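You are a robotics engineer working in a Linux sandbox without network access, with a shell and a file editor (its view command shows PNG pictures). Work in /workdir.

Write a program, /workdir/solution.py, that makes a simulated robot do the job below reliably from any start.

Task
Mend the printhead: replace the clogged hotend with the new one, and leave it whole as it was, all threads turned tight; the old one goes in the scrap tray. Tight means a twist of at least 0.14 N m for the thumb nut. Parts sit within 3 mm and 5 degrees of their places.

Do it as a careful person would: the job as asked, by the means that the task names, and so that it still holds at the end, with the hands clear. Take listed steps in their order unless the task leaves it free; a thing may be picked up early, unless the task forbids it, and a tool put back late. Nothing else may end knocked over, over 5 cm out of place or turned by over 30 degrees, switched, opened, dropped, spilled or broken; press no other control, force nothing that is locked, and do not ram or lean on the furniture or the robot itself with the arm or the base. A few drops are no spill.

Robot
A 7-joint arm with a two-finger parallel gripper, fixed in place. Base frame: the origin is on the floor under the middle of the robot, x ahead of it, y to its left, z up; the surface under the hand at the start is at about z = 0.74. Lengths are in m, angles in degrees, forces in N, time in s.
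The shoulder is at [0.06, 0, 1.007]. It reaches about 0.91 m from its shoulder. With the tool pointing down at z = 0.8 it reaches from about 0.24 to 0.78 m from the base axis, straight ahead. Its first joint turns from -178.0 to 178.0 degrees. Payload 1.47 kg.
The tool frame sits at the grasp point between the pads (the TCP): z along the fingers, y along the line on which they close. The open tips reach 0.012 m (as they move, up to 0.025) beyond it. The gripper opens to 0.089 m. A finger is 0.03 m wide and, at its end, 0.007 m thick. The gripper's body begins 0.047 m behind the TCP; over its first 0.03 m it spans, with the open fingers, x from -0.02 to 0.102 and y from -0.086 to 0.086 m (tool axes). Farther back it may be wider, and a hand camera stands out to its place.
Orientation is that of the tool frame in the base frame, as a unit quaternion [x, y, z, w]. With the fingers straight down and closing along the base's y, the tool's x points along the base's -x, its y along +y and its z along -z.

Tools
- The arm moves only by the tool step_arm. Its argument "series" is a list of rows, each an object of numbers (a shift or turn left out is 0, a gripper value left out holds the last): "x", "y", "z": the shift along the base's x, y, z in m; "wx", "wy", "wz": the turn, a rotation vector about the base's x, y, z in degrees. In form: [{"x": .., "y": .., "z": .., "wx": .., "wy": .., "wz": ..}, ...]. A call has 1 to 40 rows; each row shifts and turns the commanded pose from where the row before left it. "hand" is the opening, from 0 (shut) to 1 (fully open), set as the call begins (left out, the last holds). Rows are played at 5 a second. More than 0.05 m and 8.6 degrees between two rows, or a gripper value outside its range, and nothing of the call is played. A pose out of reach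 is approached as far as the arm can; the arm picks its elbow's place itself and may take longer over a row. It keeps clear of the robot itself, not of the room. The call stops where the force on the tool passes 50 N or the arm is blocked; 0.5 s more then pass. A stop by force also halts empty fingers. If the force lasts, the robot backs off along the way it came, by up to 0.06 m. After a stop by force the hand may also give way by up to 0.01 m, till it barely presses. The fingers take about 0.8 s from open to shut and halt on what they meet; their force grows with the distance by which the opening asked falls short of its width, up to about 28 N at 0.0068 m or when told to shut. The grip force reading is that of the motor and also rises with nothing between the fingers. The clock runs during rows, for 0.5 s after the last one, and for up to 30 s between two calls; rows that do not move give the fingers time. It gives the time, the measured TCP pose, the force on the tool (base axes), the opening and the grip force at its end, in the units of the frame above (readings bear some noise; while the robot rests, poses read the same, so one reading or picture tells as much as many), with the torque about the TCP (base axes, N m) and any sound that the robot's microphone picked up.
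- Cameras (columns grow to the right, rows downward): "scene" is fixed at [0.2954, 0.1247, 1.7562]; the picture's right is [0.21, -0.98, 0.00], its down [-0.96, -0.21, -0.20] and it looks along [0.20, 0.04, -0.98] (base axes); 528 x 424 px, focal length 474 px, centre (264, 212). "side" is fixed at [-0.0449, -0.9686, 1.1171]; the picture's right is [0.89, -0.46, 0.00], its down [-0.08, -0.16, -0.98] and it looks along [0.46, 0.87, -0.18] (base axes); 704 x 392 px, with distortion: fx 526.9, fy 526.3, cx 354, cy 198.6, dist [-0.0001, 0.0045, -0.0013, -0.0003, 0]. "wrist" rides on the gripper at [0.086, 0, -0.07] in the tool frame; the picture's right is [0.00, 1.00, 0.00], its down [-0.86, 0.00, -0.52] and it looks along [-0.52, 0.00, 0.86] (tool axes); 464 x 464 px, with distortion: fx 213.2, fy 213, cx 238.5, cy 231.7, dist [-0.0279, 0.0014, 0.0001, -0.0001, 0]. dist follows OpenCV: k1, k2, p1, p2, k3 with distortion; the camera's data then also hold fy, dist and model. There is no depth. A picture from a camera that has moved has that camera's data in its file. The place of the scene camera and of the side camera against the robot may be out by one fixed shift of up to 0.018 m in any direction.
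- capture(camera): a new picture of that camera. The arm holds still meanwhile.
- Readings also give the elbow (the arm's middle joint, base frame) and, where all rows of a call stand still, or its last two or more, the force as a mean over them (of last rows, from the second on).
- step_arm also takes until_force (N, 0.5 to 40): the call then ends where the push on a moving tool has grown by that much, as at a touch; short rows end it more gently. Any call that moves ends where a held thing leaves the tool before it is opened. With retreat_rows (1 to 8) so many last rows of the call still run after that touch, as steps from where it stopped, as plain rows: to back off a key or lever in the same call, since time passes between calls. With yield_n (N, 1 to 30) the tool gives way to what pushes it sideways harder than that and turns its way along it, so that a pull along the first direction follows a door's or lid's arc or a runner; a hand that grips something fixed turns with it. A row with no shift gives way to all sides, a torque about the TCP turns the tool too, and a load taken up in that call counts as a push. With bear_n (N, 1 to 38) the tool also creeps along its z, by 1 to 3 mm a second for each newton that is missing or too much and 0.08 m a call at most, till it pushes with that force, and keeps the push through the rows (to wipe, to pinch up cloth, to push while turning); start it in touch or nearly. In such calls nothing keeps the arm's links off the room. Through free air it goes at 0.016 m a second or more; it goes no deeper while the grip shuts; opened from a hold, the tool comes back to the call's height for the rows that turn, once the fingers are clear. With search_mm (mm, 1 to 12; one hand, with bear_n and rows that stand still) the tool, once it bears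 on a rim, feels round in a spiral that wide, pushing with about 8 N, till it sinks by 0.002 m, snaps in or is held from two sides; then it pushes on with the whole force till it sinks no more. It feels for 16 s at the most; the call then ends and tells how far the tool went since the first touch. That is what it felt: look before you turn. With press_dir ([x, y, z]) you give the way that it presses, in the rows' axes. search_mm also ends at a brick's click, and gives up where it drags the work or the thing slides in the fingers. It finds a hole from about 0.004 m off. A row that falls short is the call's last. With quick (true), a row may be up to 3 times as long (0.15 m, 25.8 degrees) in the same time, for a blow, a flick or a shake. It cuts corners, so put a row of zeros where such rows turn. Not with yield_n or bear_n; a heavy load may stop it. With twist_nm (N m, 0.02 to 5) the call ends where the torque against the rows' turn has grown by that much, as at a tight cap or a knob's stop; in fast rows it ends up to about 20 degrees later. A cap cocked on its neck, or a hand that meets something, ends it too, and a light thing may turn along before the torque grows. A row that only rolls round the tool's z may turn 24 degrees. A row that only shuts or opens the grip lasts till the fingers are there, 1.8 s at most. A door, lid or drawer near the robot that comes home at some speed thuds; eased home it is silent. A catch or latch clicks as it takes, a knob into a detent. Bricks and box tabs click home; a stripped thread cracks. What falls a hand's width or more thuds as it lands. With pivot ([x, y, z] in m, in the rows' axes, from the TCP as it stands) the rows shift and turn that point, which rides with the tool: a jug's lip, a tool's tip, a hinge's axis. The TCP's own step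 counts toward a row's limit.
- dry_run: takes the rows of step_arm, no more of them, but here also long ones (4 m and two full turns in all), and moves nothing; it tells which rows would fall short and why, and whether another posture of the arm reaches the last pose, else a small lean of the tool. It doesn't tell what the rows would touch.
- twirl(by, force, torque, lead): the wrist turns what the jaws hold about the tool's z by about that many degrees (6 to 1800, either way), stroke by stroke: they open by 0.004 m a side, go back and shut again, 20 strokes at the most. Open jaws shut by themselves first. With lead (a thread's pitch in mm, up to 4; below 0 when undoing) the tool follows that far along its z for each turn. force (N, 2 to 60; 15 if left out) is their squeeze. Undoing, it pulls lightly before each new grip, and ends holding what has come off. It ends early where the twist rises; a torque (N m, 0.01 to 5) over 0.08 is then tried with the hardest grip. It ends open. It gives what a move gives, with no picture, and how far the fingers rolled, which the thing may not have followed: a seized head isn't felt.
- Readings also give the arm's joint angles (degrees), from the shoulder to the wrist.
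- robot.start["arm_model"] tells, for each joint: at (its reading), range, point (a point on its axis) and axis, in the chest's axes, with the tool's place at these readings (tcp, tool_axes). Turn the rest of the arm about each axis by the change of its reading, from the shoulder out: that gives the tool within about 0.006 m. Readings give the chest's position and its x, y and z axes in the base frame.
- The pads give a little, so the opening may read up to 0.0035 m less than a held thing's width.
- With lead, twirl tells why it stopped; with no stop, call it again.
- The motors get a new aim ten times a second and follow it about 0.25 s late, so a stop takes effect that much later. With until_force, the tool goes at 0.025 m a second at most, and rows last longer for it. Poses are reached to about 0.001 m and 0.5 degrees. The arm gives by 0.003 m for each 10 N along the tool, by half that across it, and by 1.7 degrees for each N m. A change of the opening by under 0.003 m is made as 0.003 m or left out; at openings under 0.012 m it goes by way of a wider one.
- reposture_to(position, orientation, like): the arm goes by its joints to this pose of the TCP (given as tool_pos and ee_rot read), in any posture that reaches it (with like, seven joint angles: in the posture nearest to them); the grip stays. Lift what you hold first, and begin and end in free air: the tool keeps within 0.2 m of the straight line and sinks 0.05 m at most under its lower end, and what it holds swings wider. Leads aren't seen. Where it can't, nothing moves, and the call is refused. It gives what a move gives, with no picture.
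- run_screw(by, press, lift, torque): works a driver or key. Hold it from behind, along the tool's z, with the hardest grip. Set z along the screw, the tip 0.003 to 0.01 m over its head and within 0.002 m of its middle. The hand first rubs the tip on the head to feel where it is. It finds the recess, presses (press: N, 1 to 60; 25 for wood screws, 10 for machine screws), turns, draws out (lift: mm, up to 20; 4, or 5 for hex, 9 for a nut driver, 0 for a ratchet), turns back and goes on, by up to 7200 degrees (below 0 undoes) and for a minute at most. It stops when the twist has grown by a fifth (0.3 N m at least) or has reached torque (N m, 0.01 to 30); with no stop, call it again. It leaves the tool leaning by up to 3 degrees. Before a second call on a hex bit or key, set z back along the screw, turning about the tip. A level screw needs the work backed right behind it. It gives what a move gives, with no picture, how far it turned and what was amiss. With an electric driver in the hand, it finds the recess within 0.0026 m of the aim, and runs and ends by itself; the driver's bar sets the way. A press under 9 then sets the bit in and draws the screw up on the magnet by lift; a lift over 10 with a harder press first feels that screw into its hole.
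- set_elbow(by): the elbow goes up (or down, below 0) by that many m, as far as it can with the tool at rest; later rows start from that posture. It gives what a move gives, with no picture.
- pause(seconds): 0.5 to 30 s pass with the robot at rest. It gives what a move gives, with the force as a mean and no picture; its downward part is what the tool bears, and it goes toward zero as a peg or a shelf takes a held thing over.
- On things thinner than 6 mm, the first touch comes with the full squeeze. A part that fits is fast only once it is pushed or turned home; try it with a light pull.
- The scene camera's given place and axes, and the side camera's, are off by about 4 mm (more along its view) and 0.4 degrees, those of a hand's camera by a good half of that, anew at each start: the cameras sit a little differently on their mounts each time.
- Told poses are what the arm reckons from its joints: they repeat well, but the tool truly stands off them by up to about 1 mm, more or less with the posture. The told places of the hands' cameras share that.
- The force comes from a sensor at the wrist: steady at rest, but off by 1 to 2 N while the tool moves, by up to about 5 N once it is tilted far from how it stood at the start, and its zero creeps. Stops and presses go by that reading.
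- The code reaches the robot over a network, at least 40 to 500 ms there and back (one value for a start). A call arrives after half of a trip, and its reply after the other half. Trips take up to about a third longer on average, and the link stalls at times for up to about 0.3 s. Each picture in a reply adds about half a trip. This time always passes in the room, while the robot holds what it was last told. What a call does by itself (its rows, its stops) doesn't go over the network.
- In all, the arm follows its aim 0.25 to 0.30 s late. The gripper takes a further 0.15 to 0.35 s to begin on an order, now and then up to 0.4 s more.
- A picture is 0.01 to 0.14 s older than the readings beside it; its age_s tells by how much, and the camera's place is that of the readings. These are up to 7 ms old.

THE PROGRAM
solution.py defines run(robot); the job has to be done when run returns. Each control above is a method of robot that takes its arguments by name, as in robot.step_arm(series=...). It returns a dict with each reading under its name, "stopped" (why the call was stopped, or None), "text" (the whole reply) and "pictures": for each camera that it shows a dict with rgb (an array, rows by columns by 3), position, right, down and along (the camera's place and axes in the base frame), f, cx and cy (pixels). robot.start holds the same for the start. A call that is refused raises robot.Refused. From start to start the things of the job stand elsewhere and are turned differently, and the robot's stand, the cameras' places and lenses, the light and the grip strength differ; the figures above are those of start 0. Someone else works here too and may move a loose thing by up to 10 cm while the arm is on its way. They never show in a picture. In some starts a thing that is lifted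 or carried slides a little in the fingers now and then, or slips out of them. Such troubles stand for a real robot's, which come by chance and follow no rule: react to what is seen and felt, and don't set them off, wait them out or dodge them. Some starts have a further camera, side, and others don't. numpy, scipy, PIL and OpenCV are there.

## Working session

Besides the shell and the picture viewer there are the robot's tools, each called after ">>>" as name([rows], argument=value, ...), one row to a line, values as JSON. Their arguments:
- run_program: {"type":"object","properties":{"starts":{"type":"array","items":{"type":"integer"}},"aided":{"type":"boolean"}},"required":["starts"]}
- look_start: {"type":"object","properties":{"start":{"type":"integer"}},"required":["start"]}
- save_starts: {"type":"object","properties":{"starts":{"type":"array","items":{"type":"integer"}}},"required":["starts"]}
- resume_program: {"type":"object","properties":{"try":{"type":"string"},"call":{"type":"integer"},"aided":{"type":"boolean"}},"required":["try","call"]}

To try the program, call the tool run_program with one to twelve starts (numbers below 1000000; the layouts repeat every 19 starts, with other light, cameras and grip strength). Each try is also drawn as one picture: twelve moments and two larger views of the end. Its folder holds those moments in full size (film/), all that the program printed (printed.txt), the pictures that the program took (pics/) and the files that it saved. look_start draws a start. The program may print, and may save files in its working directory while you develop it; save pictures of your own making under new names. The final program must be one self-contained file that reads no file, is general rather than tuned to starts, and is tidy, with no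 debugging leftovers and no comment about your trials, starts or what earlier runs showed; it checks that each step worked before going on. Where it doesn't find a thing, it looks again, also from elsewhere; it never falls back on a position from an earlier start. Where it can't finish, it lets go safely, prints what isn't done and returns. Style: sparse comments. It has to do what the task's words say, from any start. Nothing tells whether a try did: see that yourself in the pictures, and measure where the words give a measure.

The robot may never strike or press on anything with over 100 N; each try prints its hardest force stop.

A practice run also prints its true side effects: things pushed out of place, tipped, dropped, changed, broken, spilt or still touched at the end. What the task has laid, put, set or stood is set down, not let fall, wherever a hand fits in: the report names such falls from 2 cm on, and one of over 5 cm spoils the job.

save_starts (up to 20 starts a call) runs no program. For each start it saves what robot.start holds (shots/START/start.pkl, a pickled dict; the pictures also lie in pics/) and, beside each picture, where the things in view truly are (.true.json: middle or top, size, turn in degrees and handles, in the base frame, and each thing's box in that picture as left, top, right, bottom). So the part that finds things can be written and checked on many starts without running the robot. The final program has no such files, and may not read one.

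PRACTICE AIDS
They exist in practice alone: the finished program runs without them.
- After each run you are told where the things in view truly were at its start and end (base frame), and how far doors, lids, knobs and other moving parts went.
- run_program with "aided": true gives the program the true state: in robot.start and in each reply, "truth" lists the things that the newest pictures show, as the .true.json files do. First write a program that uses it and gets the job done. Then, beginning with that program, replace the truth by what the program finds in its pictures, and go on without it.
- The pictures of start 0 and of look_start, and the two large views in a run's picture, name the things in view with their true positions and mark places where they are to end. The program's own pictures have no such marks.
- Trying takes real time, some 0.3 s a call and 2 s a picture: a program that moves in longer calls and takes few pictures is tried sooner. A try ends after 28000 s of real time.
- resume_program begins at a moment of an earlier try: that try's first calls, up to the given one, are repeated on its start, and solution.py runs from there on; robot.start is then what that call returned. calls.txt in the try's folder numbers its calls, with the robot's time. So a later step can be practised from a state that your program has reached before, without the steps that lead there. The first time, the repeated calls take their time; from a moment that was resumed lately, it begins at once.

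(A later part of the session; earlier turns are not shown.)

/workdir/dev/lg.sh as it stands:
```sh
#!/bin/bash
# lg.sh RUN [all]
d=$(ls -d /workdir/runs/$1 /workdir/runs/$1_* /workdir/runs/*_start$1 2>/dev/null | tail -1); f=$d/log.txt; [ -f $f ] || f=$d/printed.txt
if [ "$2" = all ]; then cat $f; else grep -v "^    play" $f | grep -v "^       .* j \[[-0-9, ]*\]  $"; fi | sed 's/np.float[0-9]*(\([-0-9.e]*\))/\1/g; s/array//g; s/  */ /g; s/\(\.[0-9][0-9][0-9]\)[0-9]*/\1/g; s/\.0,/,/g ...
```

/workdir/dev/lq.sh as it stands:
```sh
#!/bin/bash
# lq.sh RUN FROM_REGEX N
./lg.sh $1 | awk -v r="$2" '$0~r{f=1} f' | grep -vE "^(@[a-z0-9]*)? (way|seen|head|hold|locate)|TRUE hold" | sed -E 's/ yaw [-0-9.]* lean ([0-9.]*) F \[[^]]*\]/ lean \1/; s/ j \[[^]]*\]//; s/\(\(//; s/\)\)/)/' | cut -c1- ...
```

```bash
cd /workdir/dev; sed -n 1,420p p3_job.py
```

```text
# ---------------------------------------------------------------- parts and grips

LEANS = (0, -8, 8, -16, 16, -24, 24, -30, 30, 38, 45, 53, 60)
SKEWS = (0, -2.5, 2.5, -5, 5)


class Grip:
    """Fingers closing along an axis of a part, their tips at one of the depths beyond `centre` (part frame, mm).

    `fits` marks a grip firm enough to bring the part to its seat."""

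    def __init__(self, axis, width, depths, centre=(0, 0, 0), offsets=(0,), cost=0.0, fits=False):
        self.axis, self.width, self.centre = axis, width * MM, MM * np.array(centre)
        self.depths, self.offsets, self.cost, self.fits = depths, offsets, cost, fits

    def choices(self, T):
        """(cost, tool pose, way in) for each way of taking this grip on a part that lies at T."""
        for closing in np.outer((1, -1), T[:3, :3] @ self.axis):
            if abs(closing[2]) > 0.75:
                return
            down = (closing * closing[2] - Z) / np.sqrt(1 - closing[2] ** 2)
            frame = pose(carry(T, self.centre))
            frame[:3, :3] = np.column_stack([np.cross(closing, down), closing, down])
            for lean, depth, offset in itertools.product(LEANS, self.depths, self.offsets):
                cost = self.cost + 8 * abs(closing[2]) + abs(lean) / 10 + abs(offset) / 5 + 0.6 * (self.depths[0] - depth)
                yield cost, frame @ spin(Y, lean) @ pose((offset * MM, 0, depth * MM - tip_reach(self.width))), down

    def skewed(self, tool, skew):
        """The tool leaning sideways, one fingertip that many mm above the other; the squeeze then rolls the part."""
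        tips = pose((0, 0, tip_reach(self.width) - 5 * MM))
        return tool @ tips @ spin(X, np.degrees(skew * MM / max(self.width, 0.018))) @ inverse(tips)


class Part:
    """`home` is its middle in the printhead's frame; `alike` lists the turns that leave it as it was.

    It may first meet its seat `entry` above home, and has gone in once it is no more than `rest` above (mm)."""

    def __init__(self, name, model, home=(0, 0, 0), entry=0, rest=0, grips=(), alike=(np.eye(4),)):
        self.name, self.model, self.grips, self.alike = name, model, grips, alike
        self.home, self.entry, self.rest = pose(MM * np.array(home)), entry * MM, rest * MM
        self.pose = None
        self.seated = False

    def tilt(self, T):
        return min(tilt_of(T @ turn) for turn in self.alike)


def make_cover():
    offsets = (0, -6, 6, -12, 12)
    return Part('cover', COVER, (0, 0, 51.7), 38, 3.0, [
        Grip(X, 46, (3, 0, -4, -8), offsets=offsets, fits=True),
        Grip(Y, 80, (3, 0, -4, -8), offsets=offsets, cost=2)])


def make_nut():
    turns = [pose(yaw=yaw) for yaw in range(0, 360, 15)]
    by_its_rim = [Grip(turn[:3, 0], 19.8, (6.5, 4, 2, 0), (0, 0, 2), (0, -5, 5, -9, 9), fits=True) for turn in turns[:12]]
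    by_its_faces = Grip(Z, 14, (6, 3), offsets=(0, -6, 6), cost=2)
    return Part('thumb nut', NUT, (0, 26, 61), 8, 7.4, [*by_its_rim, by_its_faces], turns)


def make_bar():
    along = (0, -8, 8, -18, 18)
    return Part('clamp bar', BAR, (0, 0, 50), 16, 2.5, [
        Grip(X, 14, (2.4, 0), offsets=along, fits=True),
        Grip(Y, 68, (2.4, 0), offsets=(0, -5, 5, -9, 9), cost=1),
        Grip(Z, 8, (4, 0), offsets=along, cost=2)], [pose(), spin(X, 180), spin(Y, 180), spin(Z, 180)])


def make_hotend(name, alike):
    offsets = (0, -4, 4, -8, 8, -11, 11)
    return Part(name, HOTEND, (0, 0, 38), 6, 3.6, [
        Grip(X, 48.4, (4, 2.5), (11.2, 0, 0), offsets, fits=True),
        Grip(Y, 22, (5, 2), offsets=offsets),
        Grip(Z, 16, (6, 3), offsets=offsets, cost=1),
        Grip(Y, 18, (5, 3), (23, 0, 0), (-10.5, 10.5), cost=-1),
        Grip(Z, 12, (6, 3), (23, 0, 0), (-10.5, 10.5))], alike)


def set_downs(part, held, width):
    """(cost, tool pose) for each way of setting a part held so down on the origin, cheapest first.

    A part that lies the wrong way up is turned by leaning the hand, and may tip the last of the way."""
    axis = held[:3, 2] if abs(held[1, 2]) < 0.7 else held[:3, 0]
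    hand, options = hand_model(width), []

    def rise(lean):
        T = DOWN @ spin(Y, lean) @ held
        return T[2, 3] - part.model.lowest(T)

    for quarter in range(4):
        flat = wrap(90 * quarter - np.degrees(np.arctan2(axis[0], axis[2])))
        for tip in (0, -15, 15, -30, 30):
            if -32 < flat + tip < 62 and rise(flat + 1.5 * tip) >= rise(flat + tip):
                tool = DOWN @ spin(Y, flat + tip)
                own, fingers = part.model.lowest(tool @ held), hand.lowest(tool)
                wrong = part.tilt(DOWN @ spin(Y, flat) @ held)
                cost = wrong / 3 + abs(tip) / 5 + abs(flat + tip) / 15 + max(0, own - fingers) / MM / 2
                options.append((cost, pose((*-(tool @ held)[:2, 3], -min(own, fingers))) @ tool))
    return sorted(options, key=first)


# ---------------------------------------------------------------- the bench

HOVER = 0.05
MARGIN = 0.008
CLUTTER = 0.035
FARTHEST = 0.86
GOOD_MATCH, FAIR_MATCH, POOR_MATCH = 0.68, 0.62, 0.48
LEAST_SHADE = dict(grey=-0.35, dark=0.6, red=0.55, blue=0.7)
HEATER_BLOCK = MM * grid((21, 23, 25), (-3, 0, 3), (-2, 2))
NUT_TOP = MM * np.column_stack([circle(0, 0, 5), np.full(16, 7)])


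class Bench:
    """What stands where, and how the hand gets about and looks at it."""

    def __init__(self, robot):
        self.robot, self.arm = robot, Arm(robot)
        self.cover, self.nut, self.bar, self.tray = make_cover(), make_nut(), make_bar(), Part('scrap tray', TRAY)
        self.new = make_hotend('new hotend', [pose(), spin(X, 180)])
        self.old = make_hotend('clogged hotend', QUARTER_TURNS)
        self.parts = [self.cover, self.nut, self.bar, self.old, self.new, self.tray]
        self.table, self.head, self.leaflet, self.white = 0.74, None, None, None
        self.holding, self.held, self.grip_width = None, None, None
        self.setbacks, self.poor_matches, self.misgrips = 0, [], []

    def things(self, *without):
        """All that is known to stand on the table, as (model, pose)."""
        loose = [(p.model, p.pose) for p in self.parts if p is not self.holding and p not in without]
        return [(model, T) for model, T in [(HEAD, self.head), (LEAFLET, self.leaflet), *loose] if T is not None]

    def carried(self, tool):
        return [(self.holding.model, tool @ self.held)] if self.holding else []

    def room(self, tool, width, *without, load=(), floor=0.0):
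        """The hand's clearance at this pose."""
        table = (TABLE, pose((0, 0, self.table + floor)))
        return clearance([(hand_model(width), tool), *load], [table, *self.things(*without)])

    def set_head(self, T):
        self.head = T
        for part in self.parts:
            if part.seated:
                part.pose = T @ part.home

    def whim(self):
        """A little chance in each choice, so that a failed step is not repeated in just the same way."""
        return CHANCE.uniform(0, min(self.setbacks, 3))

    # ---- getting about

    def check_hold(self):
        part, arm = self.holding, self.arm
        if part is None:
            return
        if 'left the tool' in arm.text or arm.width < self.grip_width - 6 * MM:
            self.holding, part.pose = None, arm.tool @ self.held
            raise Mishap(f'the {part.name} slipped out of the fingers')
        if abs(arm.width - self.grip_width) > 2 * MM:
            self.grip_width = arm.width
            raise Mishap(f'the {part.name} shifted in the fingers')

    def go(self, *targets, **options):
        """A move through free air, which must not lose what the hand holds."""
        stopped = self.arm.move(*targets, **options)
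        self.check_hold()
        if stopped:
            raise Mishap(f'a move was stopped: {stopped}')

    def route(self, target):
        """Up, across and down, no higher than the things in the way ask; None if there is no such way."""
        arm = self.arm
        start = arm.tool

        def clear(T):
            load = self.carried(raised(T, -MARGIN))
            return within(T) and self.room(T, arm.width, load=load, floor=CLUTTER) > MARGIN

        def within(T):
            return arm.slack(T) > min(0.005, arm.slack(start) - MM) and np.hypot(*T[:2, 3]) > min(0.25, near - MM)

        near, middle = np.hypot(*start[:2, 3]), (start + target)[:3, 3] / 2
        aside = arm.upright(middle * max(0.8, 0.38 / np.hypot(*middle[:2])), arm.twist(target))
        low, high = sorted((start[2, 3], target[2, 3]))
        for stops in ([start, target], [start, aside, target]):
            for z in (*np.arange(high, high + 0.2, 0.01), *np.arange(low, high, 0.03)[::-1]):
                level = [raised(T, z - T[2, 3]) for T in stops]
                way = [T for A, B in zip(level, level[1:]) for T in arm.line(A, B, 0.015, 12)]
                if within(level[0]) and all(map(clear, way[::-1])):
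                    return [*level, target]

    def follow_route(self, target):
        route = self.route(target)
        if route is None:
            raise Mishap('there is no clear way')
        self.go(*route, step=0.025 if self.holding else 0.04, rest=2)

    def straighten(self):
        """Out of a posture with a joint at its limit: draw the hand in and up, and unfold the arm."""
        arm, target = self.arm, self.arm.tool.copy()
        target[:3, 3] = [*0.45 * unit(target[:2, 3]), self.table + 0.25]
        with contextlib.suppress(Mishap):
            self.follow_route(target)
        if arm.tool[2, 3] < self.table + 0.12:
            arm.read(self.robot.set_elbow(by=0.1))
            self.go(raised(arm.tool, self.table + 0.13 - arm.tool[2, 3]), step=0.02, turn=False)
        arm.unfold()
        self.check_hold()

    def travel(self, target):
        try:
            self.follow_route(target)
        except Cramp:
            log('CRAMP') #DBG
            self.straighten()
            self.follow_route(target)

    def picture_from(self, tools):
        """A picture from the first of these tool poses that the hand can get to, or None."""
        for tool in tools:
            roomy = self.arm.reaches(tool) and self.room(tool, self.arm.width, load=self.carried(tool)) > 2 * MARGIN
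            if roomy and self.route(tool):
                self.travel(tool)
                return self.arm.picture()

    def aim(self, point, height, twist, behind, side=0.0):
        """The tool pose that high above the table with the camera that far behind and beside the point."""
        spot = np.array([*point[:2], self.table + height])
        return self.arm.upright(spot, twist) @ pose((behind - self.arm.eye[0], side, 0))

    def look_at(self, point, height, twist=0.0, behind=0.07):
        distance = np.hypot(*point[:2])
        picture = self.picture_from(
            self.aim(point * max(distance - inward, 0.36) / distance, height + lift, share * twist, behind)
            for share in (1, 0.5) for lift in (0, 0.03, 0.06, 0.1) for inward in (0, 0.03, 0.07, 0.12, 0.2, 0.3))
        if picture is None:
            raise Mishap('there is no room to look from')
        return picture

    def view(self, point, height, part=None, earlier=(), facing=np.zeros(3)):
        """A picture of the spot from where little hides it: from the side it faces, and not as the earlier ones."""
        arm, options = self.arm, []
        cloud = (*point[:2], self.table) + MM * grid((-15, 0, 15), (-15, 0, 15), (7, 18, 40)).reshape(-1, 3)
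        middle, things, hand = cloud.mean(0), self.things(part), hand_model(arm.width, whole=False)
        for twist, lift, behind, side in itertools.product(range(-150, 151, 50), (0, 0.04, 0.1), (0.1, 0.45, 0.8), (0, -0.45, 0.45)):
            distance = height + lift - arm.eye[2]
            tool = self.aim(point, height + lift, twist, behind * distance, side * distance)
            eye = carry(tool, arm.eye)
            shown = 1 - hidden(eye, cloud, [*things, (hand, tool), *self.carried(tool)], 0).mean()
            fresh = min([0.8, *(np.linalg.norm(unit(eye - middle) - unit(p.eye - middle)) for p in earlier)])
            cost = 8 * np.linalg.norm(eye - middle) - 5 * shown - 2.5 * fresh - 5 * min(0.6, unit(eye - middle) @ facing)
            options.append((cost + abs(twist - arm.roll) / 300 + 0.2 * self.whim(), tool))
        return self.picture_from(tool for _, tool in sorted(options, key=first)) or self.look_at(point, height)

    def overviews(self):
        """Pictures of the whole table, from the hand's camera and the fixed one."""
        arm = self.arm
        middle = 15 if self.head is None else arm.heading(self.head[:3, 3])
        for turn in (0, 35, -35, 70, -70):
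            point = carry(pose(arm.shoulder, middle + turn), (0.45, 0, 0))
            yield self.look_at(point, 0.25, 150 if turn < 0 else -150, 0.13)
            yield arm.picture('scene')
            yield self.look_at(point * 1.3, 0.25)

    # ---- finding the printhead

    def sightings(self, picture, model, faces, others=(), doubt=None, count=8):
        """(merit, pose) for where one picture shows the model lying on the table, best first."""
        height = MM * model.blob[1][2] - model.lowest(pose())
        centres = blobs([picture], model, (0.3, 0), 0.7, [self.table + height], others, count)
        found = [f[1:] for c in centres for f in find([picture], model, c, faces, self.table, others, doubt)[:1]]
        log('  seen', [(round(s, 2), np.round(T[:3, 3] * 1e3).tolist(), round(yaw_of(T)), round(tilt_of(T))) for s, T in sorted(found, key=first, reverse=True)[:3]]) #DBG
        return sorted(found, key=first, reverse=True)

    def find_head(self):
        start = self.robot.start['pictures']
        fingers = [(hand_model(self.arm.width, whole=False), self.arm.tool)]
        pictures = [] if self.setbacks else [Picture(start['scene']), Picture(start['wrist'], fingers)]
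        self.arm.set_opening(FULL_OPENING)
        self.arm.unfold()
        for picture in itertools.chain(pictures, self.overviews()):
            for merit, T in self.sightings(picture, HEAD, FACES[:1], count=16)[:1]:
                if merit > 0.42 and self.survey(T):
                    return True
        raise Trouble('the printhead was not found')

    def survey(self, guess):
        """Fit the printhead's pose and the camera's mount together, from pictures all round it."""
        arm, middle = self.arm, carry(guess, (-0.02, 0, 0))
        pictures = [self.look_at(middle, 0.2, -145)]
        found = self.sightings(pictures[0], HEAD, FACES[:1], count=16)
        if not found or found[0][0] < 0.45:
            return False
        middle = carry(found[0][1], (-0.02, 0, 0))
        for twist, height, behind in ((-70, 0.13, 0.06), (85, 0.2, 0.07), (0, 0.12, 0.07)):
            pictures.append(self.look_at(middle, height, twist, behind))

        def solve(T, height):
            def state(q):
                return nudged(T, [*q[6:9], 0, 0, q[9]]), nudged(np.eye(4), q[:6])

            spread = [0.003] * 3 + [0.007] * 3 + [0.01, 0.01, height, 0.03]
            return fit(pictures, HEAD, state, spread, [(COVER, T @ self.cover.home)], (8, 6, 6, 4, 3, 2, 2))

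        head, mount = solve(found[0][1], 0.005)
        log('survey', np.round(mount[:3, 3] * 1e3, 2), np.round(head[:3, 3] * 1e3, 2), yaw_of(head), support(pictures, HEAD, head, [(COVER, head @ self.cover.home)])) #DBG
        if support(pictures, HEAD, head, [(COVER, head @ self.cover.home)]) < 0.6:
            return False
        self.white = pictures[-1].colour(carry(head, MM * grid(range(-88, -46, 3), range(-39, -18, 3), 30)))
        self.leaflet = find_leaflet(pictures, head, self.white)
        log('leaflet', self.leaflet is not None and (np.round((inverse(head) @ self.leaflet)[:3, 3] * 1e3), wrap(yaw_of(self.leaflet) - yaw_of(head)))) #DBG
        for part in (self.cover, self.nut, self.bar, self.old):
            part.seated = True
        self.set_head(head)
        head, arm.mount = solve(raised(head, self.touch_cover()), 0)
        self.set_head(head)
        self.table = head[2, 3]
        return True

    def touch_cover(self):
        """How much higher the cover is felt than seen."""
        arm = self.arm
        top = self.cover.pose @ pose((0, 0, COVER.boxes[0, 1, 2] + tip_reach(0)))
        touching = min((top @ pose(yaw=yaw) @ DOWN for yaw in (90, 270)), key=lambda T: abs(arm.twist(T)))
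        arm.set_opening(0)
        self.travel(raised(touching, 0.012))
        if not arm.feel(0.024, 2.5, 0.001):
            raise Mishap('the cover is not where it was seen')
        error = (arm.tool - touching)[2, 3]
        log('touch', error) #DBG
        self.go(raised(touching, 0.03))
        return error

    def recheck_head(self, picture):
        """The arm's told poses err a little with its posture, so the printhead is measured anew near each step."""
        others = [(p.model, p.pose) for p in self.parts if p.seated] + self.carried(self.arm.tool)
        T, borne = fit_pose([picture], HEAD, self.head, (1, 1, 0), (0, 0, 0.2), others, reaches=(4, 3, 2, 2))
        log('  head', np.round((T - self.head)[:3, 3] * 1e3, 2), round(wrap(yaw_of(T) - yaw_of(self.head)), 2), round(borne, 2)) #DBG
        if borne > 0.6 and gap(T, self.head) < 3 * MM:
            self.set_head(T)

    # ---- finding loose things

    def faces(self, part):
        return FACES[:1] if part is self.tray else FACES

    def doubt(self, part, T):
        """Against a pose: it sinks into something, rests on nothing, is out of reach, or was tried on a poor match."""
        room = clearance([(part.model, T)], [(TABLE, pose((0, 0, self.table))), *self.things(part)])
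        sound = -3 * MM < room < 6 * MM or across(T[:3, 3], carry(self.head, part.home[:3, 3])) < 6 * MM
        remote = not 0.24 < np.hypot(*T[:2, 3]) < FARTHEST + 0.1 * (part is self.tray)
        return 0.25 * (not sound) + remote + 0.04 * sum(gap(T, other) < 0.008 for other in self.poor_matches)

    def guesses(self, part):
        """Where the part may be: where it last was, where wider pictures show its like, and on the base plate."""
        others = [thing for thing in self.things(part) if thing[0] not in (HEAD, TRAY)]

        def shown_in(picture):
            found = self.sightings(picture, part.model, self.faces(part), others, lambda T: self.doubt(part, T))
            return [T[:3, 3] for merit, T in found if merit > 0.55][:2]

        if part.pose is not None:
            yield part.pose[:3, 3]
            yield from shown_in(self.view(part.pose[:3, 3], 0.22, part))
        yield from shown_in(self.arm.picture('scene'))
        for x, y in ((-0.02, 0.065), (-0.15, 0), (-0.02, -0.075), (0.09, 0)):
            yield from shown_in(self.view(carry(self.head, (x, y, 0)), 0.16))
        if part is not self.tray:
            yield from carry(self.head, MM * grid((50, -25, -100), (-52, 52), 10).reshape(-1, 3))
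        for picture in self.overviews():
            yield from shown_in(picture)

    def shade(self, pictures, points, tone):
        """How strong that tone is at the points, against the printhead's white."""
        return np.median([tones(picture.colour(points) / self.white)[tone] for picture in pictures])

    def measure(self, part, pictures, around):
        """(merit, pose) of the part near that point. Lying flat on the table is likelier than raised or leaning."""
        model, others, faces = part.model, self.things(part), self.faces(part)
        tone, anchor, _ = model.blob
        ways = [(1.0, faces, self.table), (0.9, faces, None), (0.8, (), None)][:1 if part is self.tray else 3]

        def brassy(T, points):
            return self.shade(pictures, carry(T, points), 'brass') > 0.25

        def doubt(T):
            pale = self.shade(pictures, carry(T, model.interior()), tone) < LEAST_SHADE[tone]
            mistaken = model is HOTEND and brassy(T, HEATER_BLOCK) != (part is self.old)
            upturned = model is NUT and tilt_of(T) < 30 and brassy(T, NUT_TOP)
            return self.doubt(part, T) + 0.3 * pale + mistaken + upturned

        def search(centre):
            found = [(weight * evidence, merit, T) for weight, *way in ways
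                     for evidence, merit, T in find(pictures, model, centre, *way, others, doubt)[:1]]
            log('    way', [(round(e), round(m, 2), np.round(T[:3, 3] * 1e3).tolist(), round(yaw_of(T)), round(tilt_of(T))) for e, m, T in found if m > 0.45]) #DBG
            return found

        best = (0, 0, None)
        for centre in [around, *blobs(pictures, model, around, 0.07, self.table + np.arange(6, 75, 4) * MM, others, 6)]:
            best = max([best, *search(centre)], key=first)
            if best[1] > 0.75:
                break
        if best[2] is not None:
            best = max([best, *search(carry(best[2], MM * np.array(anchor)))], key=first)
        if model is NUT and best[1] < GOOD_MATCH:
            return max([best[1:], *self.nuts_by_face(pictures, around)], key=first)
        return best[1:]

    def nuts_by_face(self, pictures, around):
        """(merit, pose) by the nut's bore or brass collar, which is nearly all that shows on a dark ground."""
        others = self.things(self.nut)
        for face, turn in ((BORE, pose()), (COLLAR, DOWN)):
            for top in blobs(pictures, face, around, 0.07, self.table + np.array([0.014, 0.018]), others, 3):
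                T, borne = fit_pose(pictures, face, pose(top - 0.007 * Z) @ turn, (3, 3, 1.5), (0, 0, 0), others)
                brassy = self.shade(pictures, carry(pose(T[:3, 3]), NUT_TOP), 'brass') > 0.25
                if brassy == (face is COLLAR):
```

```bash
cd /workdir/dev; sed -n 421,840p p3_job.py; cat shim.py
```

```text
                    merit = 0.7 * borne + 0.3 * support(pictures, NUT, T, others) + 0.1 * brassy
                    yield merit - self.doubt(self.nut, T), T

    def locate(self, part):
        """Find the loose part and measure its pose from three sides. A poor match counts only if there is no other."""
        log('  locate', part.name) #DBG
        if not self.holding and self.arm.opening < FULL_OPENING:
            self.arm.set_opening(FULL_OPENING)
        height, tried, best = 0.15 if part is self.tray else 0.09, [], (POOR_MATCH, None)

        def found():
            return best[0] >= (GOOD_MATCH if len(tried) < 3 else FAIR_MATCH)

        for guess in self.guesses(part):
            while not found() and all(across(guess, spot) > 0.02 for spot in tried):
                pictures = []
                for _ in range(3):
                    pictures.append(self.view(guess, height, part, pictures))
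                tried.append(guess)
                merit, T = self.measure(part, pictures, guess)
                true_loc(self, part, T, guess, merit) #DBG
                if merit > best[0] and across(guess, T[:3, 3]) < 0.035:
                    best = merit, T
                if merit > 0.45:
                    guess = T[:3, 3]
            if found():
                break
        if best[1] is None:
            raise Mishap(f'the {part.name} was not found')
        part.pose = best[1]
        if not found():
            self.poor_matches.append(part.pose)
        return True

    def find_notch(self):
        """Settle which way round the cover stands, from a look at both of its long sides."""
        cover, others = self.cover, self.things(self.cover)
        sides = [cover.pose, cover.pose @ pose(yaw=180)]
        pictures = [self.view(carry(T, 0.023 * X), 0.09, cover, facing=T[:3, 0]) for T in sides]
        log('  notch', [(len(b), round(b.mean(), 2)) for T in sides for b in [bearing(pictures, NOTCH, T, others)]]) #DBG
        cover.pose = max(sides, key=lambda T: (bearing(pictures, NOTCH, T, others) - 0.2).sum())


# ---------------------------------------------------------------- the job

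TRIES = 16


class Job(Bench):

    # ---- picking up

    def usable(self, tool, width, part, floor=0.0):
        """Whether the hand reaches this pose, can rise from it, and has room there."""
        arm = self.arm
        within = arm.reaches(tool) and arm.slack(raised(tool, HOVER)) > 0.004
        return within and self.room(tool, width, part, floor=floor) > 0.2 * MM

    def places(self, part):
        return [self.head @ part.home @ turn for turn in part.alike]

    def seat_for(self, part, grip, held):
        """The pose in which a part held so goes onto its seat, or None if it needs another grip."""
        if not grip.fits or abs(held[2, 2]) < 0.9999 or (part is self.nut and abs(held[0, 3]) > 3 * MM):
            return None
        for goal in sorted(self.places(part), key=lambda T: abs(self.arm.twist(T @ inverse(held)))):
            tool = raised(goal, 2.5 * MM) @ inverse(held)
            if tool[2, 2] < 0 and self.usable(tool, grip.width + 6 * MM, part):
                return goal

    def plan_grasp(self, part, fitting):
        """The best way to take the part as it lies: (grip, hold, tool pose, way in, opening, sideways shift)."""
        def failures(tool):
            return sum(gap(tool, T) < 0.02 and abs(tool[:3, 1] @ T[:3, 1]) > 0.7 for T in self.misgrips)

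        choices = [(cost + abs(self.arm.twist(tool)) / 60 + 3 * failures(tool) + self.whim(), grip, tool, down)
                   for grip in part.grips for cost, tool, down in grip.choices(part.pose)]
        choices = [(cost + 1.5 * abs(skew), skew, *rest) for cost, *rest in choices for skew in SKEWS]
        best, plan, things, itself = np.inf, None, self.things(part), [(part.model, part.pose)]
        for cost, skew, grip, square, down in sorted(choices, key=first):
            if cost >= best:
                break
            held, tool, hand = inverse(square) @ part.pose, grip.skewed(square, skew), hand_model(grip.width + 2 * MM)
            if hand.lowest(tool) < self.table + 0.8 * MM or not self.arm.reaches(tool):
                continue
            onward = min([cost for cost, _ in set_downs(part, held, grip.width)], default=np.inf) + 6 * fitting
            if cost + (0 if fitting and grip.fits and onward < 7 else onward) >= best:
                continue
            if not self.usable(tool, grip.width, part):
                continue
            if part is not self.nut and clearance([(hand, square)], itself) < 0:
                continue
            cost += 0 if fitting and self.seat_for(part, grip, held) is not None else onward
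            for spare, shift in ((14, 0), (9, 0), (12, 3), (12, -3), (6, 0)):
                opening = min(grip.width + spare * MM, FULL_OPENING)
                way = [(hand_model(opening), pose(-down * s) @ tool @ pose((0, shift * MM, 0))) for s in (0, 0.02, 0.04)]
                free = clearance(way, things + itself if skew else things) / MM
                total = cost + (14 - spare) / 4 + abs(shift) / 3 + (0 if part.seated else max(0, 4 - free))
                if free > 0.2 and total < best:
                    best, plan = total, (grip, held, tool, down, opening, shift * MM)
        if plan is None:
            raise Mishap(f'there is no room to grip the {part.name}')
        log('  plan', part.name, round(best, 2), 'w', plan[0].width, np.round(plan[1][:3, 3] * 1e3, 1), 'twist', round(self.arm.twist(plan[2])), 'lean', np.round(np.degrees(np.arcsin(plan[2][2, :2]))), plan[4:]) #DBG
        return plan

    def grasp(self, part, fitting):
        arm = self.arm
        grip, held, tool, down, opening, shift = self.plan_grasp(part, fitting)
        stance = inverse(part.pose) @ tool
        arm.set_opening(FULL_OPENING)
        self.travel(pose(-down * HOVER) @ tool)
        picture = arm.picture()
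        if part.seated:
            self.recheck_head(picture)
        else:
            T, borne = fit_pose([picture], part.model, part.pose, (1.5, 1.5, 0), (0, 0, 1.5), self.things(part))
            log('  hover', np.round((T - part.pose)[:3, 3] * 1e3, 2), round(angle(T, part.pose), 2), round(borne, 2)) #DBG
            if part is self.nut:
                borne = max(borne, *(support([picture], face, T, self.things(part)) - 0.2 for face in (BORE, COLLAR)))
            if borne < 0.45 - 0.05 * self.setbacks or gap(T, part.pose) > 4 * MM:
                raise Mishap(f'the {part.name} is no longer where it was')
            part.pose = T
        arm.set_opening(opening)
        tool = part.pose @ stance
        target = tool @ pose((0, shift, 0))
        top = carry(part.pose, part.model.corners())[:, 2].max()
        above = pose(-down * (top + 4 * MM - hand_model(opening).lowest(target))) @ target
        self.go(above, step=0.01)
        arm.settle(above)
        self.misgrips.append(tool)
        if arm.move(target, step=0.003, turn=False, until_force=3) and gap(arm.tool, target) > 2 * MM:
            raise Mishap(f'a finger met something at the {part.name}')
        arm.set_opening(0)
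        part.seated = False
        if abs(arm.width - grip.width) > 3 * MM:
            raise Mishap(f'the grip on the {part.name} failed')
        self.misgrips.pop()
        error = carry(inverse(arm.tool), tool[:3, 3])
        self.holding, self.held, self.grip_width = part, pose(error * (1, 0, 1)) @ held, arm.width
        return grip

    def unscrew(self):
        arm, nut = self.arm, self.holding
        self.holding = None
        for _ in range(6):
            if 'come off' in arm.twirl(by=-1800, force=30, lead=-1.0):
                arm.set_opening(0)
                self.holding = nut
                return self.check_hold()
        raise Mishap('the thumb nut does not come off')

    def pick_up(self, part, fitting=False):
        """Gives the grip that was used."""
        home = self.head @ part.home
        threaded = part is self.nut and gap(part.pose, home) < part.entry
        if threaded:
            part.pose = raised(home, (part.pose - home)[2, 3])
        grip = self.grasp(part, fitting)
        if threaded:
            self.unscrew()
        self.go(raised(self.arm.tool, part.entry + 0.01), step=0.004, turn=False)
        self.recheck_hold(self.arm.picture())
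        return grip

    def recheck_hold(self, picture):
        """Follow a part that has slid down in the fingers."""
        model, tool = self.holding.model, self.arm.tool
        fits = [fit_pose([picture], model, raised(tool @ self.held, -slid), (0.7, 0.5, 3), (0, 0, 0), axes=tool[:3, :3])
                for slid in (0, 0.005, 0.01, 0.015)]
        T, borne = max(fits, key=lambda f: f[1] - 5 * gap(f[0], tool @ self.held))
        slid = (inverse(tool) @ T - self.held)[2, 3]
        log('  hold', self.holding.name, np.round((inverse(tool) @ T - self.held)[:3, 3] * 1e3, 2), round(borne, 2)) #DBG
        true_hold(self) #DBG
        if borne > 0.5 and abs(slid) > 2 * MM:
            self.held = pose((0, 0, slid)) @ self.held

    # ---- setting down

    def release(self):
        arm, part = self.arm, self.holding
        part.pose = arm.tool @ self.held
        spare = next((s for s in (14 * MM, 9 * MM) if self.room(arm.tool, self.grip_width + s, floor=-0.01) > 0), 6 * MM)
        self.holding = None
        arm.set_opening(self.grip_width + spare)
        self.go(raised(arm.tool, 0.04), step=0.008, turn=False)

    def plan_release(self, spots):
        """The best tool pose for setting the held part down on one of the (cost, point)."""
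        arm, part = self.arm, self.holding
        options = [(cost + extra + abs(twist) / 45 + self.whim(), arm.upright(point, twist) @ DOWN @ tool)
                   for cost, tool in set_downs(part, self.held, self.grip_width)
                   for extra, point in spots for twist in range(-135, 136, 15)]
        for _, tool in sorted(options, key=first):
            roomy = self.usable(raised(tool, 1.5 * MM), self.grip_width + 10 * MM, part)
            if roomy and clearance(self.carried(raised(tool, 0.006)), self.things()) > 0.004:
                log('  release', round(_, 1), np.round(tool[:3, 3] * 1e3, 1), 'twist', round(arm.twist(tool)), 'lean', round(np.degrees(np.arcsin(tool[2, 0]))), 'tilt', round(tilt_of(tool @ self.held))) #DBG
                return tool
        raise Mishap(f'there is no room to set the {part.name} down')

    def set_down(self, tool):
        arm = self.arm
        level = self.holding.model.lowest(tool @ self.held)
        self.travel(raised(tool, 0.018))
        touched = arm.feel(0.028, 2.5)
        self.check_hold()
        self.recheck_hold(arm.picture())
        if not touched or self.holding.model.lowest(arm.tool @ self.held) > level + 0.007:
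            raise Mishap(f'there is no level ground for the {self.holding.name}')
        self.release()

    def parking(self, part):
        """(cost, point) for spots of plain, free table in front of the printhead; best first."""
        picture = self.look_at(carry(self.head, (0, -0.16, 0)), 0.22, behind=0.08)
        points = carry(self.head, grid(np.arange(-0.3, 0.3, 0.003), np.arange(-0.36, -0.03, 0.003), 0)[:, :, 0])
        pixels, seen = picture.in_sight(points, self.carried(self.arm.tool))
        view = cv2.GaussianBlur(np.log(sample(picture.rgb, pixels) + 12), (0, 0), 1)
        busy = cv2.morphologyEx(view, cv2.MORPH_GRADIENT, np.ones((3, 3))).max(2) > 0.15
        plain = 0.003 * cv2.distanceTransform(np.pad(seen & ~busy, 1).astype(np.uint8), cv2.DIST_L2, 5)[1:-1, 1:-1]
        radius = np.linalg.norm(part.model.corners()[:, :2], axis=1).max()
        spots = []
        for point, margin in zip(points[::5, ::5].reshape(-1, 3), plain[::5, ::5].ravel() - radius):
            if margin > 0 and np.hypot(*point[:2]) > 0.34:
                free = clearance([(part.model, pose(point + 0.01 * Z, yaw_of(self.head)))], self.things(part))
                distance = np.linalg.norm(point - self.head[:3, 3])
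                spots.append((50 * (distance + 3 * max(0, 0.045 - free) + 2 * max(0, 0.02 - margin)), point))
        if not spots:
            raise Mishap('there is no free spot on the table')
        return sorted(spots, key=first)[:20]

    def park(self, spots=None):
        self.set_down(self.plan_release(spots or self.parking(self.holding)))

    # ---- the steps; each tells whether it is done

    def take_off(self, part):
        spots = self.parking(part)
        if not part.seated:
            self.locate(part)
        self.pick_up(part)
        self.park(spots)
        return True

    def in_tray(self, part):
        corners = carry(inverse(self.tray.pose) @ part.pose, part.model.corners())
        return np.all(np.abs(corners) < (0.063, 0.048, 0.03))

    def scrap(self, part):
        if self.setbacks:
            self.locate(self.tray)
        if not part.seated:
            self.locate(part)
            if self.in_tray(part):
                return True
        self.pick_up(part)
        self.travel(raised(self.plan_release([(0, carry(self.tray.pose, 0.004 * Z))]), 0.06))
        T, borne = fit_pose([self.arm.picture()], TRAY, self.tray.pose, (4, 4, 0), (0, 0, 3), self.carried(self.arm.tool))
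        log('  tray', np.round((T - self.tray.pose)[:3, 3] * 1e3, 1), borne) #DBG
        if borne < 0.45 or gap(T, self.tray.pose) > 0.008:
            self.locate(self.tray)
        self.set_down(self.plan_release([(0, carry(self.tray.pose, 0.004 * Z))]))
        part.pose, borne = fit_pose([self.arm.picture()], part.model, part.pose, (3, 3, 2), (4, 4, 4), self.things(part))
        log('  check', part.name, np.round(part.pose[:3, 3] * 1e3, 1), round(borne, 2)) #DBG
        return borne > 0.5 and self.in_tray(part)

    def sits(self, part):
        log('  sits', min((round(angle(part.pose, T), 1), np.round((inverse(self.head) @ part.pose - part.home)[:3, 3] * 1e3, 1).tolist()) for T in self.places(part))) #DBG
        return any(gap(part.pose, T) < 2.2 * MM and angle(part.pose, T) < 6 for T in self.places(part))

    def height(self):
        """How far the held part is above its place."""
        log('  height', round((self.arm.tool @ self.held - self.head @ self.holding.home)[2, 3] * 1e3, 2), np.round((self.arm.tool @ self.held - self.head @ self.holding.home)[:2, 3] * 1e3, 2)) #DBG
        self.check_hold()
        return (self.arm.tool @ self.held - self.head @ self.holding.home)[2, 3]

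    def insert(self, goal):
        """Lower the held part onto its seat, feeling for the way in if it rests on a rim."""
        arm, part = self.arm, self.holding
        place = inverse(self.head) @ goal
        self.travel(raised(goal, part.entry + 0.017) @ inverse(self.held))
        picture = arm.picture()
        self.recheck_hold(picture)
        self.recheck_head(picture)
        above = raised(self.head @ place, part.entry + 0.006) @ inverse(self.held)
        self.go(above, step=0.004)
        arm.settle(above)
        arm.feel(part.entry + 0.01, 3, 0.0015)
        for search in (3, 5):
            if self.height() > part.rest:
                self.recheck_hold(arm.picture())
            if self.height() > part.rest:
                arm.play(STILL * 3, bear_n=6, search_mm=search)
        if self.height() > part.rest + MM:
            raise Mishap(f'the {part.name} does not go in')

    def screw_down(self, torque):
        """Tells whether the nut stood that torque, and stood it again with the fingertips well clear of the bar."""
        arm = self.arm
        if 'torque asked' not in arm.twirl(by=1800, force=20, lead=1.0, torque=torque):
            return False
        height = (self.head @ self.nut.home)[2, 3] - 3.5 * MM + tip_reach(self.grip_width)
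        self.go(raised(arm.tool, height - arm.tool[2, 3]), step=0.002, turn=False)
        return 'torque asked' in arm.twirl(by=90, force=20, lead=1.0, torque=torque - 0.02)

    def tighten(self):
        arm, nut = self.arm, self.holding
        self.holding, nut.pose = None, arm.tool @ self.held
        tight = any(map(self.screw_down, (0.24, 0.24, 0.24, 0.24, 0.22, 0.2)))
        self.go(raised(arm.tool, 0.04), step=0.008, turn=False)
        nut.pose, borne = fit_pose([arm.picture()], NUT, self.head @ nut.home, (0.7, 0.7, 3), (0, 0, 0), self.things(nut))
        log('  check nut', tight, round(borne, 2)) #DBG
        return tight and self.sits(nut)

    def press(self):
        arm = self.arm
        for force in (24, 32):
            arm.play(STILL * 8, bear_n=force)
            if 'snap' in arm.text:
                break
        home = 'snap' in arm.text or self.height() < -1.5 * MM
        self.go(raised(arm.tool, 0.006), step=0.003, turn=False)
        return home

    def put_on(self, part):
        self.locate(part)
        if part in (self.new, self.bar) and self.sits(part):
            part.seated = True
            return True
        upright = part.tilt(part.pose) < 0.5
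        if part is self.cover and upright:
            self.find_notch()
        grip = self.pick_up(part, fitting=upright)
        goal = self.seat_for(part, grip, self.held) if upright else None
        if goal is None:
            self.park()
            return False
        self.insert(goal)
        if part is self.nut:
            part.seated = True
            return self.tighten() or not self.take_off(part)
        home = part is not self.cover or self.press()
        self.release()
        picture = self.arm.picture()
        part.pose, borne = fit_pose([picture], part.model, goal, (2, 2, 2), (3, 3, 3), self.things(part))
        log('  check', part.name, round(borne, 2)) #DBG
        part.seated = home and borne > 0.5 and self.sits(part)
        return part.seated

    # ---- when a step fails

    def back_off(self):
        arm = self.arm
        arm.play(STILL * 2)
        if not self.holding:
            arm.set_opening(arm.width + 0.008)
        clear = self.holding.entry + 0.01 if self.holding else 0.04
        if self.room(arm.tool, arm.width, load=self.carried(arm.tool)) < 0.015:
            with contextlib.suppress(Cramp):
                self.go(raised(arm.tool, clear), step=0.006, turn=False)

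    def attempt(self, step, *part):
        self.setbacks, self.poor_matches, self.misgrips, trouble = 0, [], [], None
        for _ in range(TRIES):
            try:
                if trouble:
                    self.back_off()
                if isinstance(trouble, Cramp):
                    self.straighten()
                trouble = None
                if self.holding:
                    self.park()
                log('STEP', step.__name__, [p.name for p in part]) #DBG
                if step(*part):
                    return
            except (Mishap, self.robot.Refused) as mishap:
                print(f'Trying again: {mishap}.')
                self.setbacks, trouble = self.setbacks + 1, mishap
        raise Trouble('too many tries failed')

    def let_go(self):
        """Leave nothing in the hand, and the hand clear."""
        arm = self.arm
        with contextlib.suppress(Trouble, self.robot.Refused):
            self.back_off()
            if self.holding:
                self.park()
        with contextlib.suppress(Trouble, self.robot.Refused):
            if self.holding:
                arm.feel(arm.tool[2, 3] - self.table, 2.5)
                self.release()
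            arm.move(raised(arm.tool, max(0.01, self.table + 0.2 - arm.tool[2, 3])), step=0.02, turn=False)

    def run(self):
        steps = [('find the printhead', self.find_head),
                 ('find the new hotend', self.locate, self.new),
                 ('find the scrap tray', self.locate, self.tray),
                 ('take off the cover', self.take_off, self.cover),
                 ('unscrew the thumb nut', self.take_off, self.nut),
                 ('take off the clamp bar', self.take_off, self.bar),
                 ('put the clogged hotend in the tray', self.scrap, self.old),
                 ('seat the new hotend', self.put_on, self.new),
                 ('put on the clamp bar', self.put_on, self.bar),
                 ('tighten the thumb nut', self.put_on, self.nut),
                 ('press on the cover', self.put_on, self.cover)]
        try:
            while steps:
                self.attempt(*steps[0][1:])
                steps.pop(0)
            print('The printhead is mended.')
        except Trouble as trouble:
            print(f'Stopped, as {trouble}. Not done: {"; ".join(step[0] for step in steps)}.')
        self.let_go()


def run(robot):
    Job(robot).run()


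import pickle as _pickle
_LOG = dict(calls=0, truth=[], events=[])
_F = open('log.txt', 'w')
_print = print
def log(*a): _print(*a, file=_F, flush=True)
def print(*a): _print(*a); log('PRINT', *a)
def remember(arm, reply, camera=None):
    if 'arm_model' not in reply: _LOG['calls'] += 1
    if reply.get('t', 0) > 2600 and not _LOG.get('late'):
        _LOG['late'] = True
        raise Trouble('DEV time limit')
    if 'truth' in reply: _LOG['truth'] = reply['truth']
    if camera:
        log('    picture', camera, _LOG['calls'])
        _LOG['events'].append(dict(call=_LOG['calls'], tool=arm.tool, width=arm.width, mount=arm.mount, truth=_LOG['truth']))
        _pickle.dump(_LOG['events'], open('events.pkl', 'wb'))
def true_pose(part):
    name = {'cover': 'head cover'}.get(part.name, part.name)
    for t in _LOG['truth']:
        if t['name'] == name and 'centre' in t: return t
def true_hold(job):
    part = job.holding; t = true_pose(part)
    _LOG['events'][-1].update(part=part.name, held=job.held)
    _pickle.dump(_LOG['events'], open('events.pkl', 'wb'))
    if t:
        c = carry(job.arm.tool @ job.held, (0.0112, 0, 0) if part.model is HOTEND else (0, 0, 0))
        log('    TRUE hold', np.round((t['centre'] - c) @ job.arm.tool[:3, :3] * 1e3, 1), 'tilt', t['tilt'], 'dyaw', round(wrap(t['yaw'] - yaw_of(job.arm.tool @ job.held))))

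def true_loc(job, part, T, guess, merit):
    t = true_pose(part)
    _LOG['events'][-1].update(locate=part.name, found=T, guess=guess, table=job.table, white=job.white, head=job.head, leaflet=job.leaflet,
                              poses={p.name: p.pose for p in job.parts if p is not job.holding})
    _pickle.dump(_LOG['events'], open('events.pkl', 'wb'))
    if T is None: log('    LOC none', t and (t['centre'], t['yaw'], t['tilt']))
    else:
        c = carry(T, (0.0112, 0, 0) if part.model is HOTEND else (0, 0, 0.011) if part.model is TRAY else (0, 0, 0))
        log('    LOC', part.name, round(merit, 2), np.round(c * 1e3, 1), round(yaw_of(T)), round(tilt_of(T)), 'TRUE', t and (np.round((t['centre'] - c) * 1e3, 1), t['yaw'], t['tilt']))
```

```bash
cd /workdir/dev; ./lq.sh 029_start1 "INJECT thumb" 110
```

```text
INJECT thumb nut plate -100 -57
PRINT Trying again: INJECTED thumb nut.
 miss False 0.2 0.0
STEP take_off ['thumb nut']
 miss False 1.1 0.3
 miss False 0.3 0.2
@wrist76 miss False 0.6 0.1
@wrist78 miss False 0.9 0.3
 LOC thumb nut 0.78 [526.4 126.5 750. ] 0 0 TRUE [1.6, 0.5, 1. ]), 81, 0)
 plan thumb nut 1.23 w 0.019 [-0. 0. 20.8] twist 30 lean [ 0. -0.] (0.033, 0.0)
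 miss False 0.5 0.4
@wrist82 hover [-0.04 -0.35 0. ] 0.07 0.88
 miss False 0.9 0.3
 miss False 0.4 0.4
 miss False 0.7 0.3
 miss False 0.7 0.4
 miss False 0.4 0.3
 miss False 1.0 0.3
 miss False 1.1 0.0
 release 8.1 [ 529.5 -110. 765.8] twist 15 lean 0 tilt 0
 miss False 1.1 0.3
 386.4 [ 529.8 -110.8 766. ] lean 0.3 w 0.019 stopped in row 11 TOUCH
 miss True 10.6 0.0
 miss False 0.6 0.0
STEP take_off ['clamp bar']
 miss False 0.6 0.2
@wrist99 plan clamp bar 0.04 w 0.014 [ 0. 0. 22.7] twist 2 lean [ 0. -0.] (0.028, 0.0)
 miss False 0.5 0.3
 miss False 0.6 0.2
 miss False 0.4 0.1
 miss False 1.2 0.1
 miss False 0.8 0.1
 miss False 0.3 0.1
 miss False 0.4 0.1
 miss False 0.8 0.0
 release 10.8 [512.1 205. 765.6] twist 0 lean 0 tilt 0
 miss False 1.0 0.3
 417.4 [512. 205. 765.8] lean 0.1 w 0.014 stopped in row 11 TOUCH
 miss True 11.1 0.1
 miss False 0.6 0.2
STEP scrap ['clogged hotend']
 plan clogged hotend 2.58 w 0.018 [-33.5 -0. 20.2] twist 89 lean [0. 0.] (0.032, 0.0)
 miss False 0.3 0.4
 miss False 0.5 0.3
 miss False 0.3 0.3
 miss False 0.9 0.3
 miss False 0.4 0.3
 miss False 1.2 0.3
 miss False 0.6 0.3
 miss False 1.2 0.3
 release 1.0 [ 630.8 -281.7 770.5] twist 43 lean 0 tilt 0
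 miss False 0.4 0.5
@wrist132 tray [-0.9 2.3 -0. ] 0.843
 release 1.0 [ 630.8 -281.7 770.5] twist 43 lean 0 tilt 0
 miss False 0.5 0.3
 449.9 [ 631.2 -281.8 770.8] lean 0.1 w 0.017 stopped in row 11 TOUCH
 miss True 10.5 0.1
 miss False 0.5 0.0
@wrist138 check clogged hotend [ 617.8 -250.1 751.1] 0.79
STEP put_on ['new hotend']
 miss False 0.9 0.1
@wrist141 miss False 1.1 0.1
@wrist143 miss False 1.0 0.2
 LOC new hotend 0.82 [628.4 272.6 747.2] 84 180 TRUE [2.6, 0.4, 0.8]), 84, 0)
 sits (173.4, [-235.6, 41, -29.6])
 plan new hotend 2.47 w 0.048 [ 0. -11.2 19.1] twist -148 lean [0. 0.] (0.062, 0.0)
 miss False 0.6 0.1
@wrist148 hover [ 1.55 -0.01 0. ] 0.01 0.74
 miss False 0.4 0.1
 miss False 0.4 0.1
 miss False 0.4 0.1
 miss False 1.5 0.1
 miss False 0.5 0.1
 miss False 0.7 0.1
 miss False 0.7 0.1
 miss False 1.6 0.1
INJECT new hotend drop 4 -75
PRINT Trying again: INJECTED new hotend.
 miss False 1.1 0.0
STEP put_on ['new hotend']
 miss False 0.7 0.3
@wrist166 miss False 1.1 0.1
@wrist168 miss False 0.9 0.2
 LOC new hotend 0.76 [520.1 33. 750.8] -94 164 TRUE [ 1.9, -0. , 0.2]), -94, 18)
 sits (16.7, [-19.1, -67, -25.4])
 plan new hotend 1.7 w 0.048 [ 0. -11.2 19.1] twist 8 lean [ 0. -3.] (0.062, 0.0)
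 miss False 0.3 0.4
@wrist172 hover [ 1.19 -0.92 -0. ] 1.28 0.77
 miss False 0.5 0.2
 miss False 0.2 0.2
 miss False 0.3 0.2
 miss False 0.5 0.0
 miss False 0.4 0.3
@wrist181 release 12.3 [401. 120.5 765.6] twist -2 lean -16 tilt 180
 miss False 1.0 0.2
 568.1 [401.5 120.5 767.7] lean 15.5 w 0.048 stopped in row 10 TOUCH
 miss True 11.9 0.1
 miss False 1.2 0.0
STEP put_on ['new hotend']
 miss False 0.8 0.4
@wrist189 miss False 1.1 0.2
@wrist191 miss False 0.6 0.2
 LOC new hotend 0.77 [395.4 117.7 746.6] -68 180 TRUE [1.6, 1.3, 1.4]), -69, 0)
 sits (21.2, [-104, -195.9, -30.2])
 plan new hotend 0.53 w 0.048 [ -0. -11.2 19.1] twist -2 lean [ 0. -0.] (0.062, 0.0)
 miss False 0.6 0.3
@wrist195 hover [-0.36 0.14 -0. ] 0.21 0.83
 miss False 0.9 0.4
 miss False 0.4 0.5
 miss False 0.4 0.5
```

```bash
cd /workdir/dev; ./lg.sh 029_start9 | grep -n -E "PRINT|STEP|INJECT|CRAMP" | head -70
```

```text
1:STEP find_head []
15:STEP locate ['new hotend']
24:STEP locate ['scrap tray']
33:STEP take_off ['cover']
49:INJECT cover drop 44 -34
50:PRINT Trying again: INJECTED cover.
52:STEP take_off ['cover']
94:STEP take_off ['thumb nut']
116:STEP take_off ['clamp bar']
137:STEP scrap ['clogged hotend']
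157:STEP put_on ['new hotend']
162:CRAMP
182:INJECT new hotend plate -16 58
183:PRINT Trying again: INJECTED new hotend.
185:STEP put_on ['new hotend']
215:STEP put_on ['new hotend']
264:STEP put_on ['new hotend']
273:STEP put_on ['clamp bar']
295:INJECT clamp bar drop -24 -88
296:PRINT Trying again: INJECTED clamp bar.
298:STEP put_on ['clamp bar']
341:STEP put_on ['thumb nut']
360:INJECT thumb nut drop -25 -91
361:PRINT Trying again: INJECTED thumb nut.
363:STEP put_on ['thumb nut']
407:STEP put_on ['cover']
424:PRINT Trying again: the arm fell short of a pose.
427:STEP put_on ['cover']
438:PRINT Trying again: the cover is no longer where it was.
439:STEP put_on ['cover']
454:PRINT Trying again: the arm fell short of a pose.
456:STEP put_on ['cover']
471:PRINT Trying again: the arm fell short of a pose.
473:STEP put_on ['cover']
490:PRINT Trying again: the arm fell short of a pose.
493:STEP put_on ['cover']
503:CRAMP
513:PRINT Trying again: the arm fell short of a pose.
516:STEP put_on ['cover']
544:STEP put_on ['cover']
547:CRAMP
550:PRINT Trying again: the arm fell short of a pose.
552:STEP put_on ['cover']
596:PRINT The printhead is mended.
```

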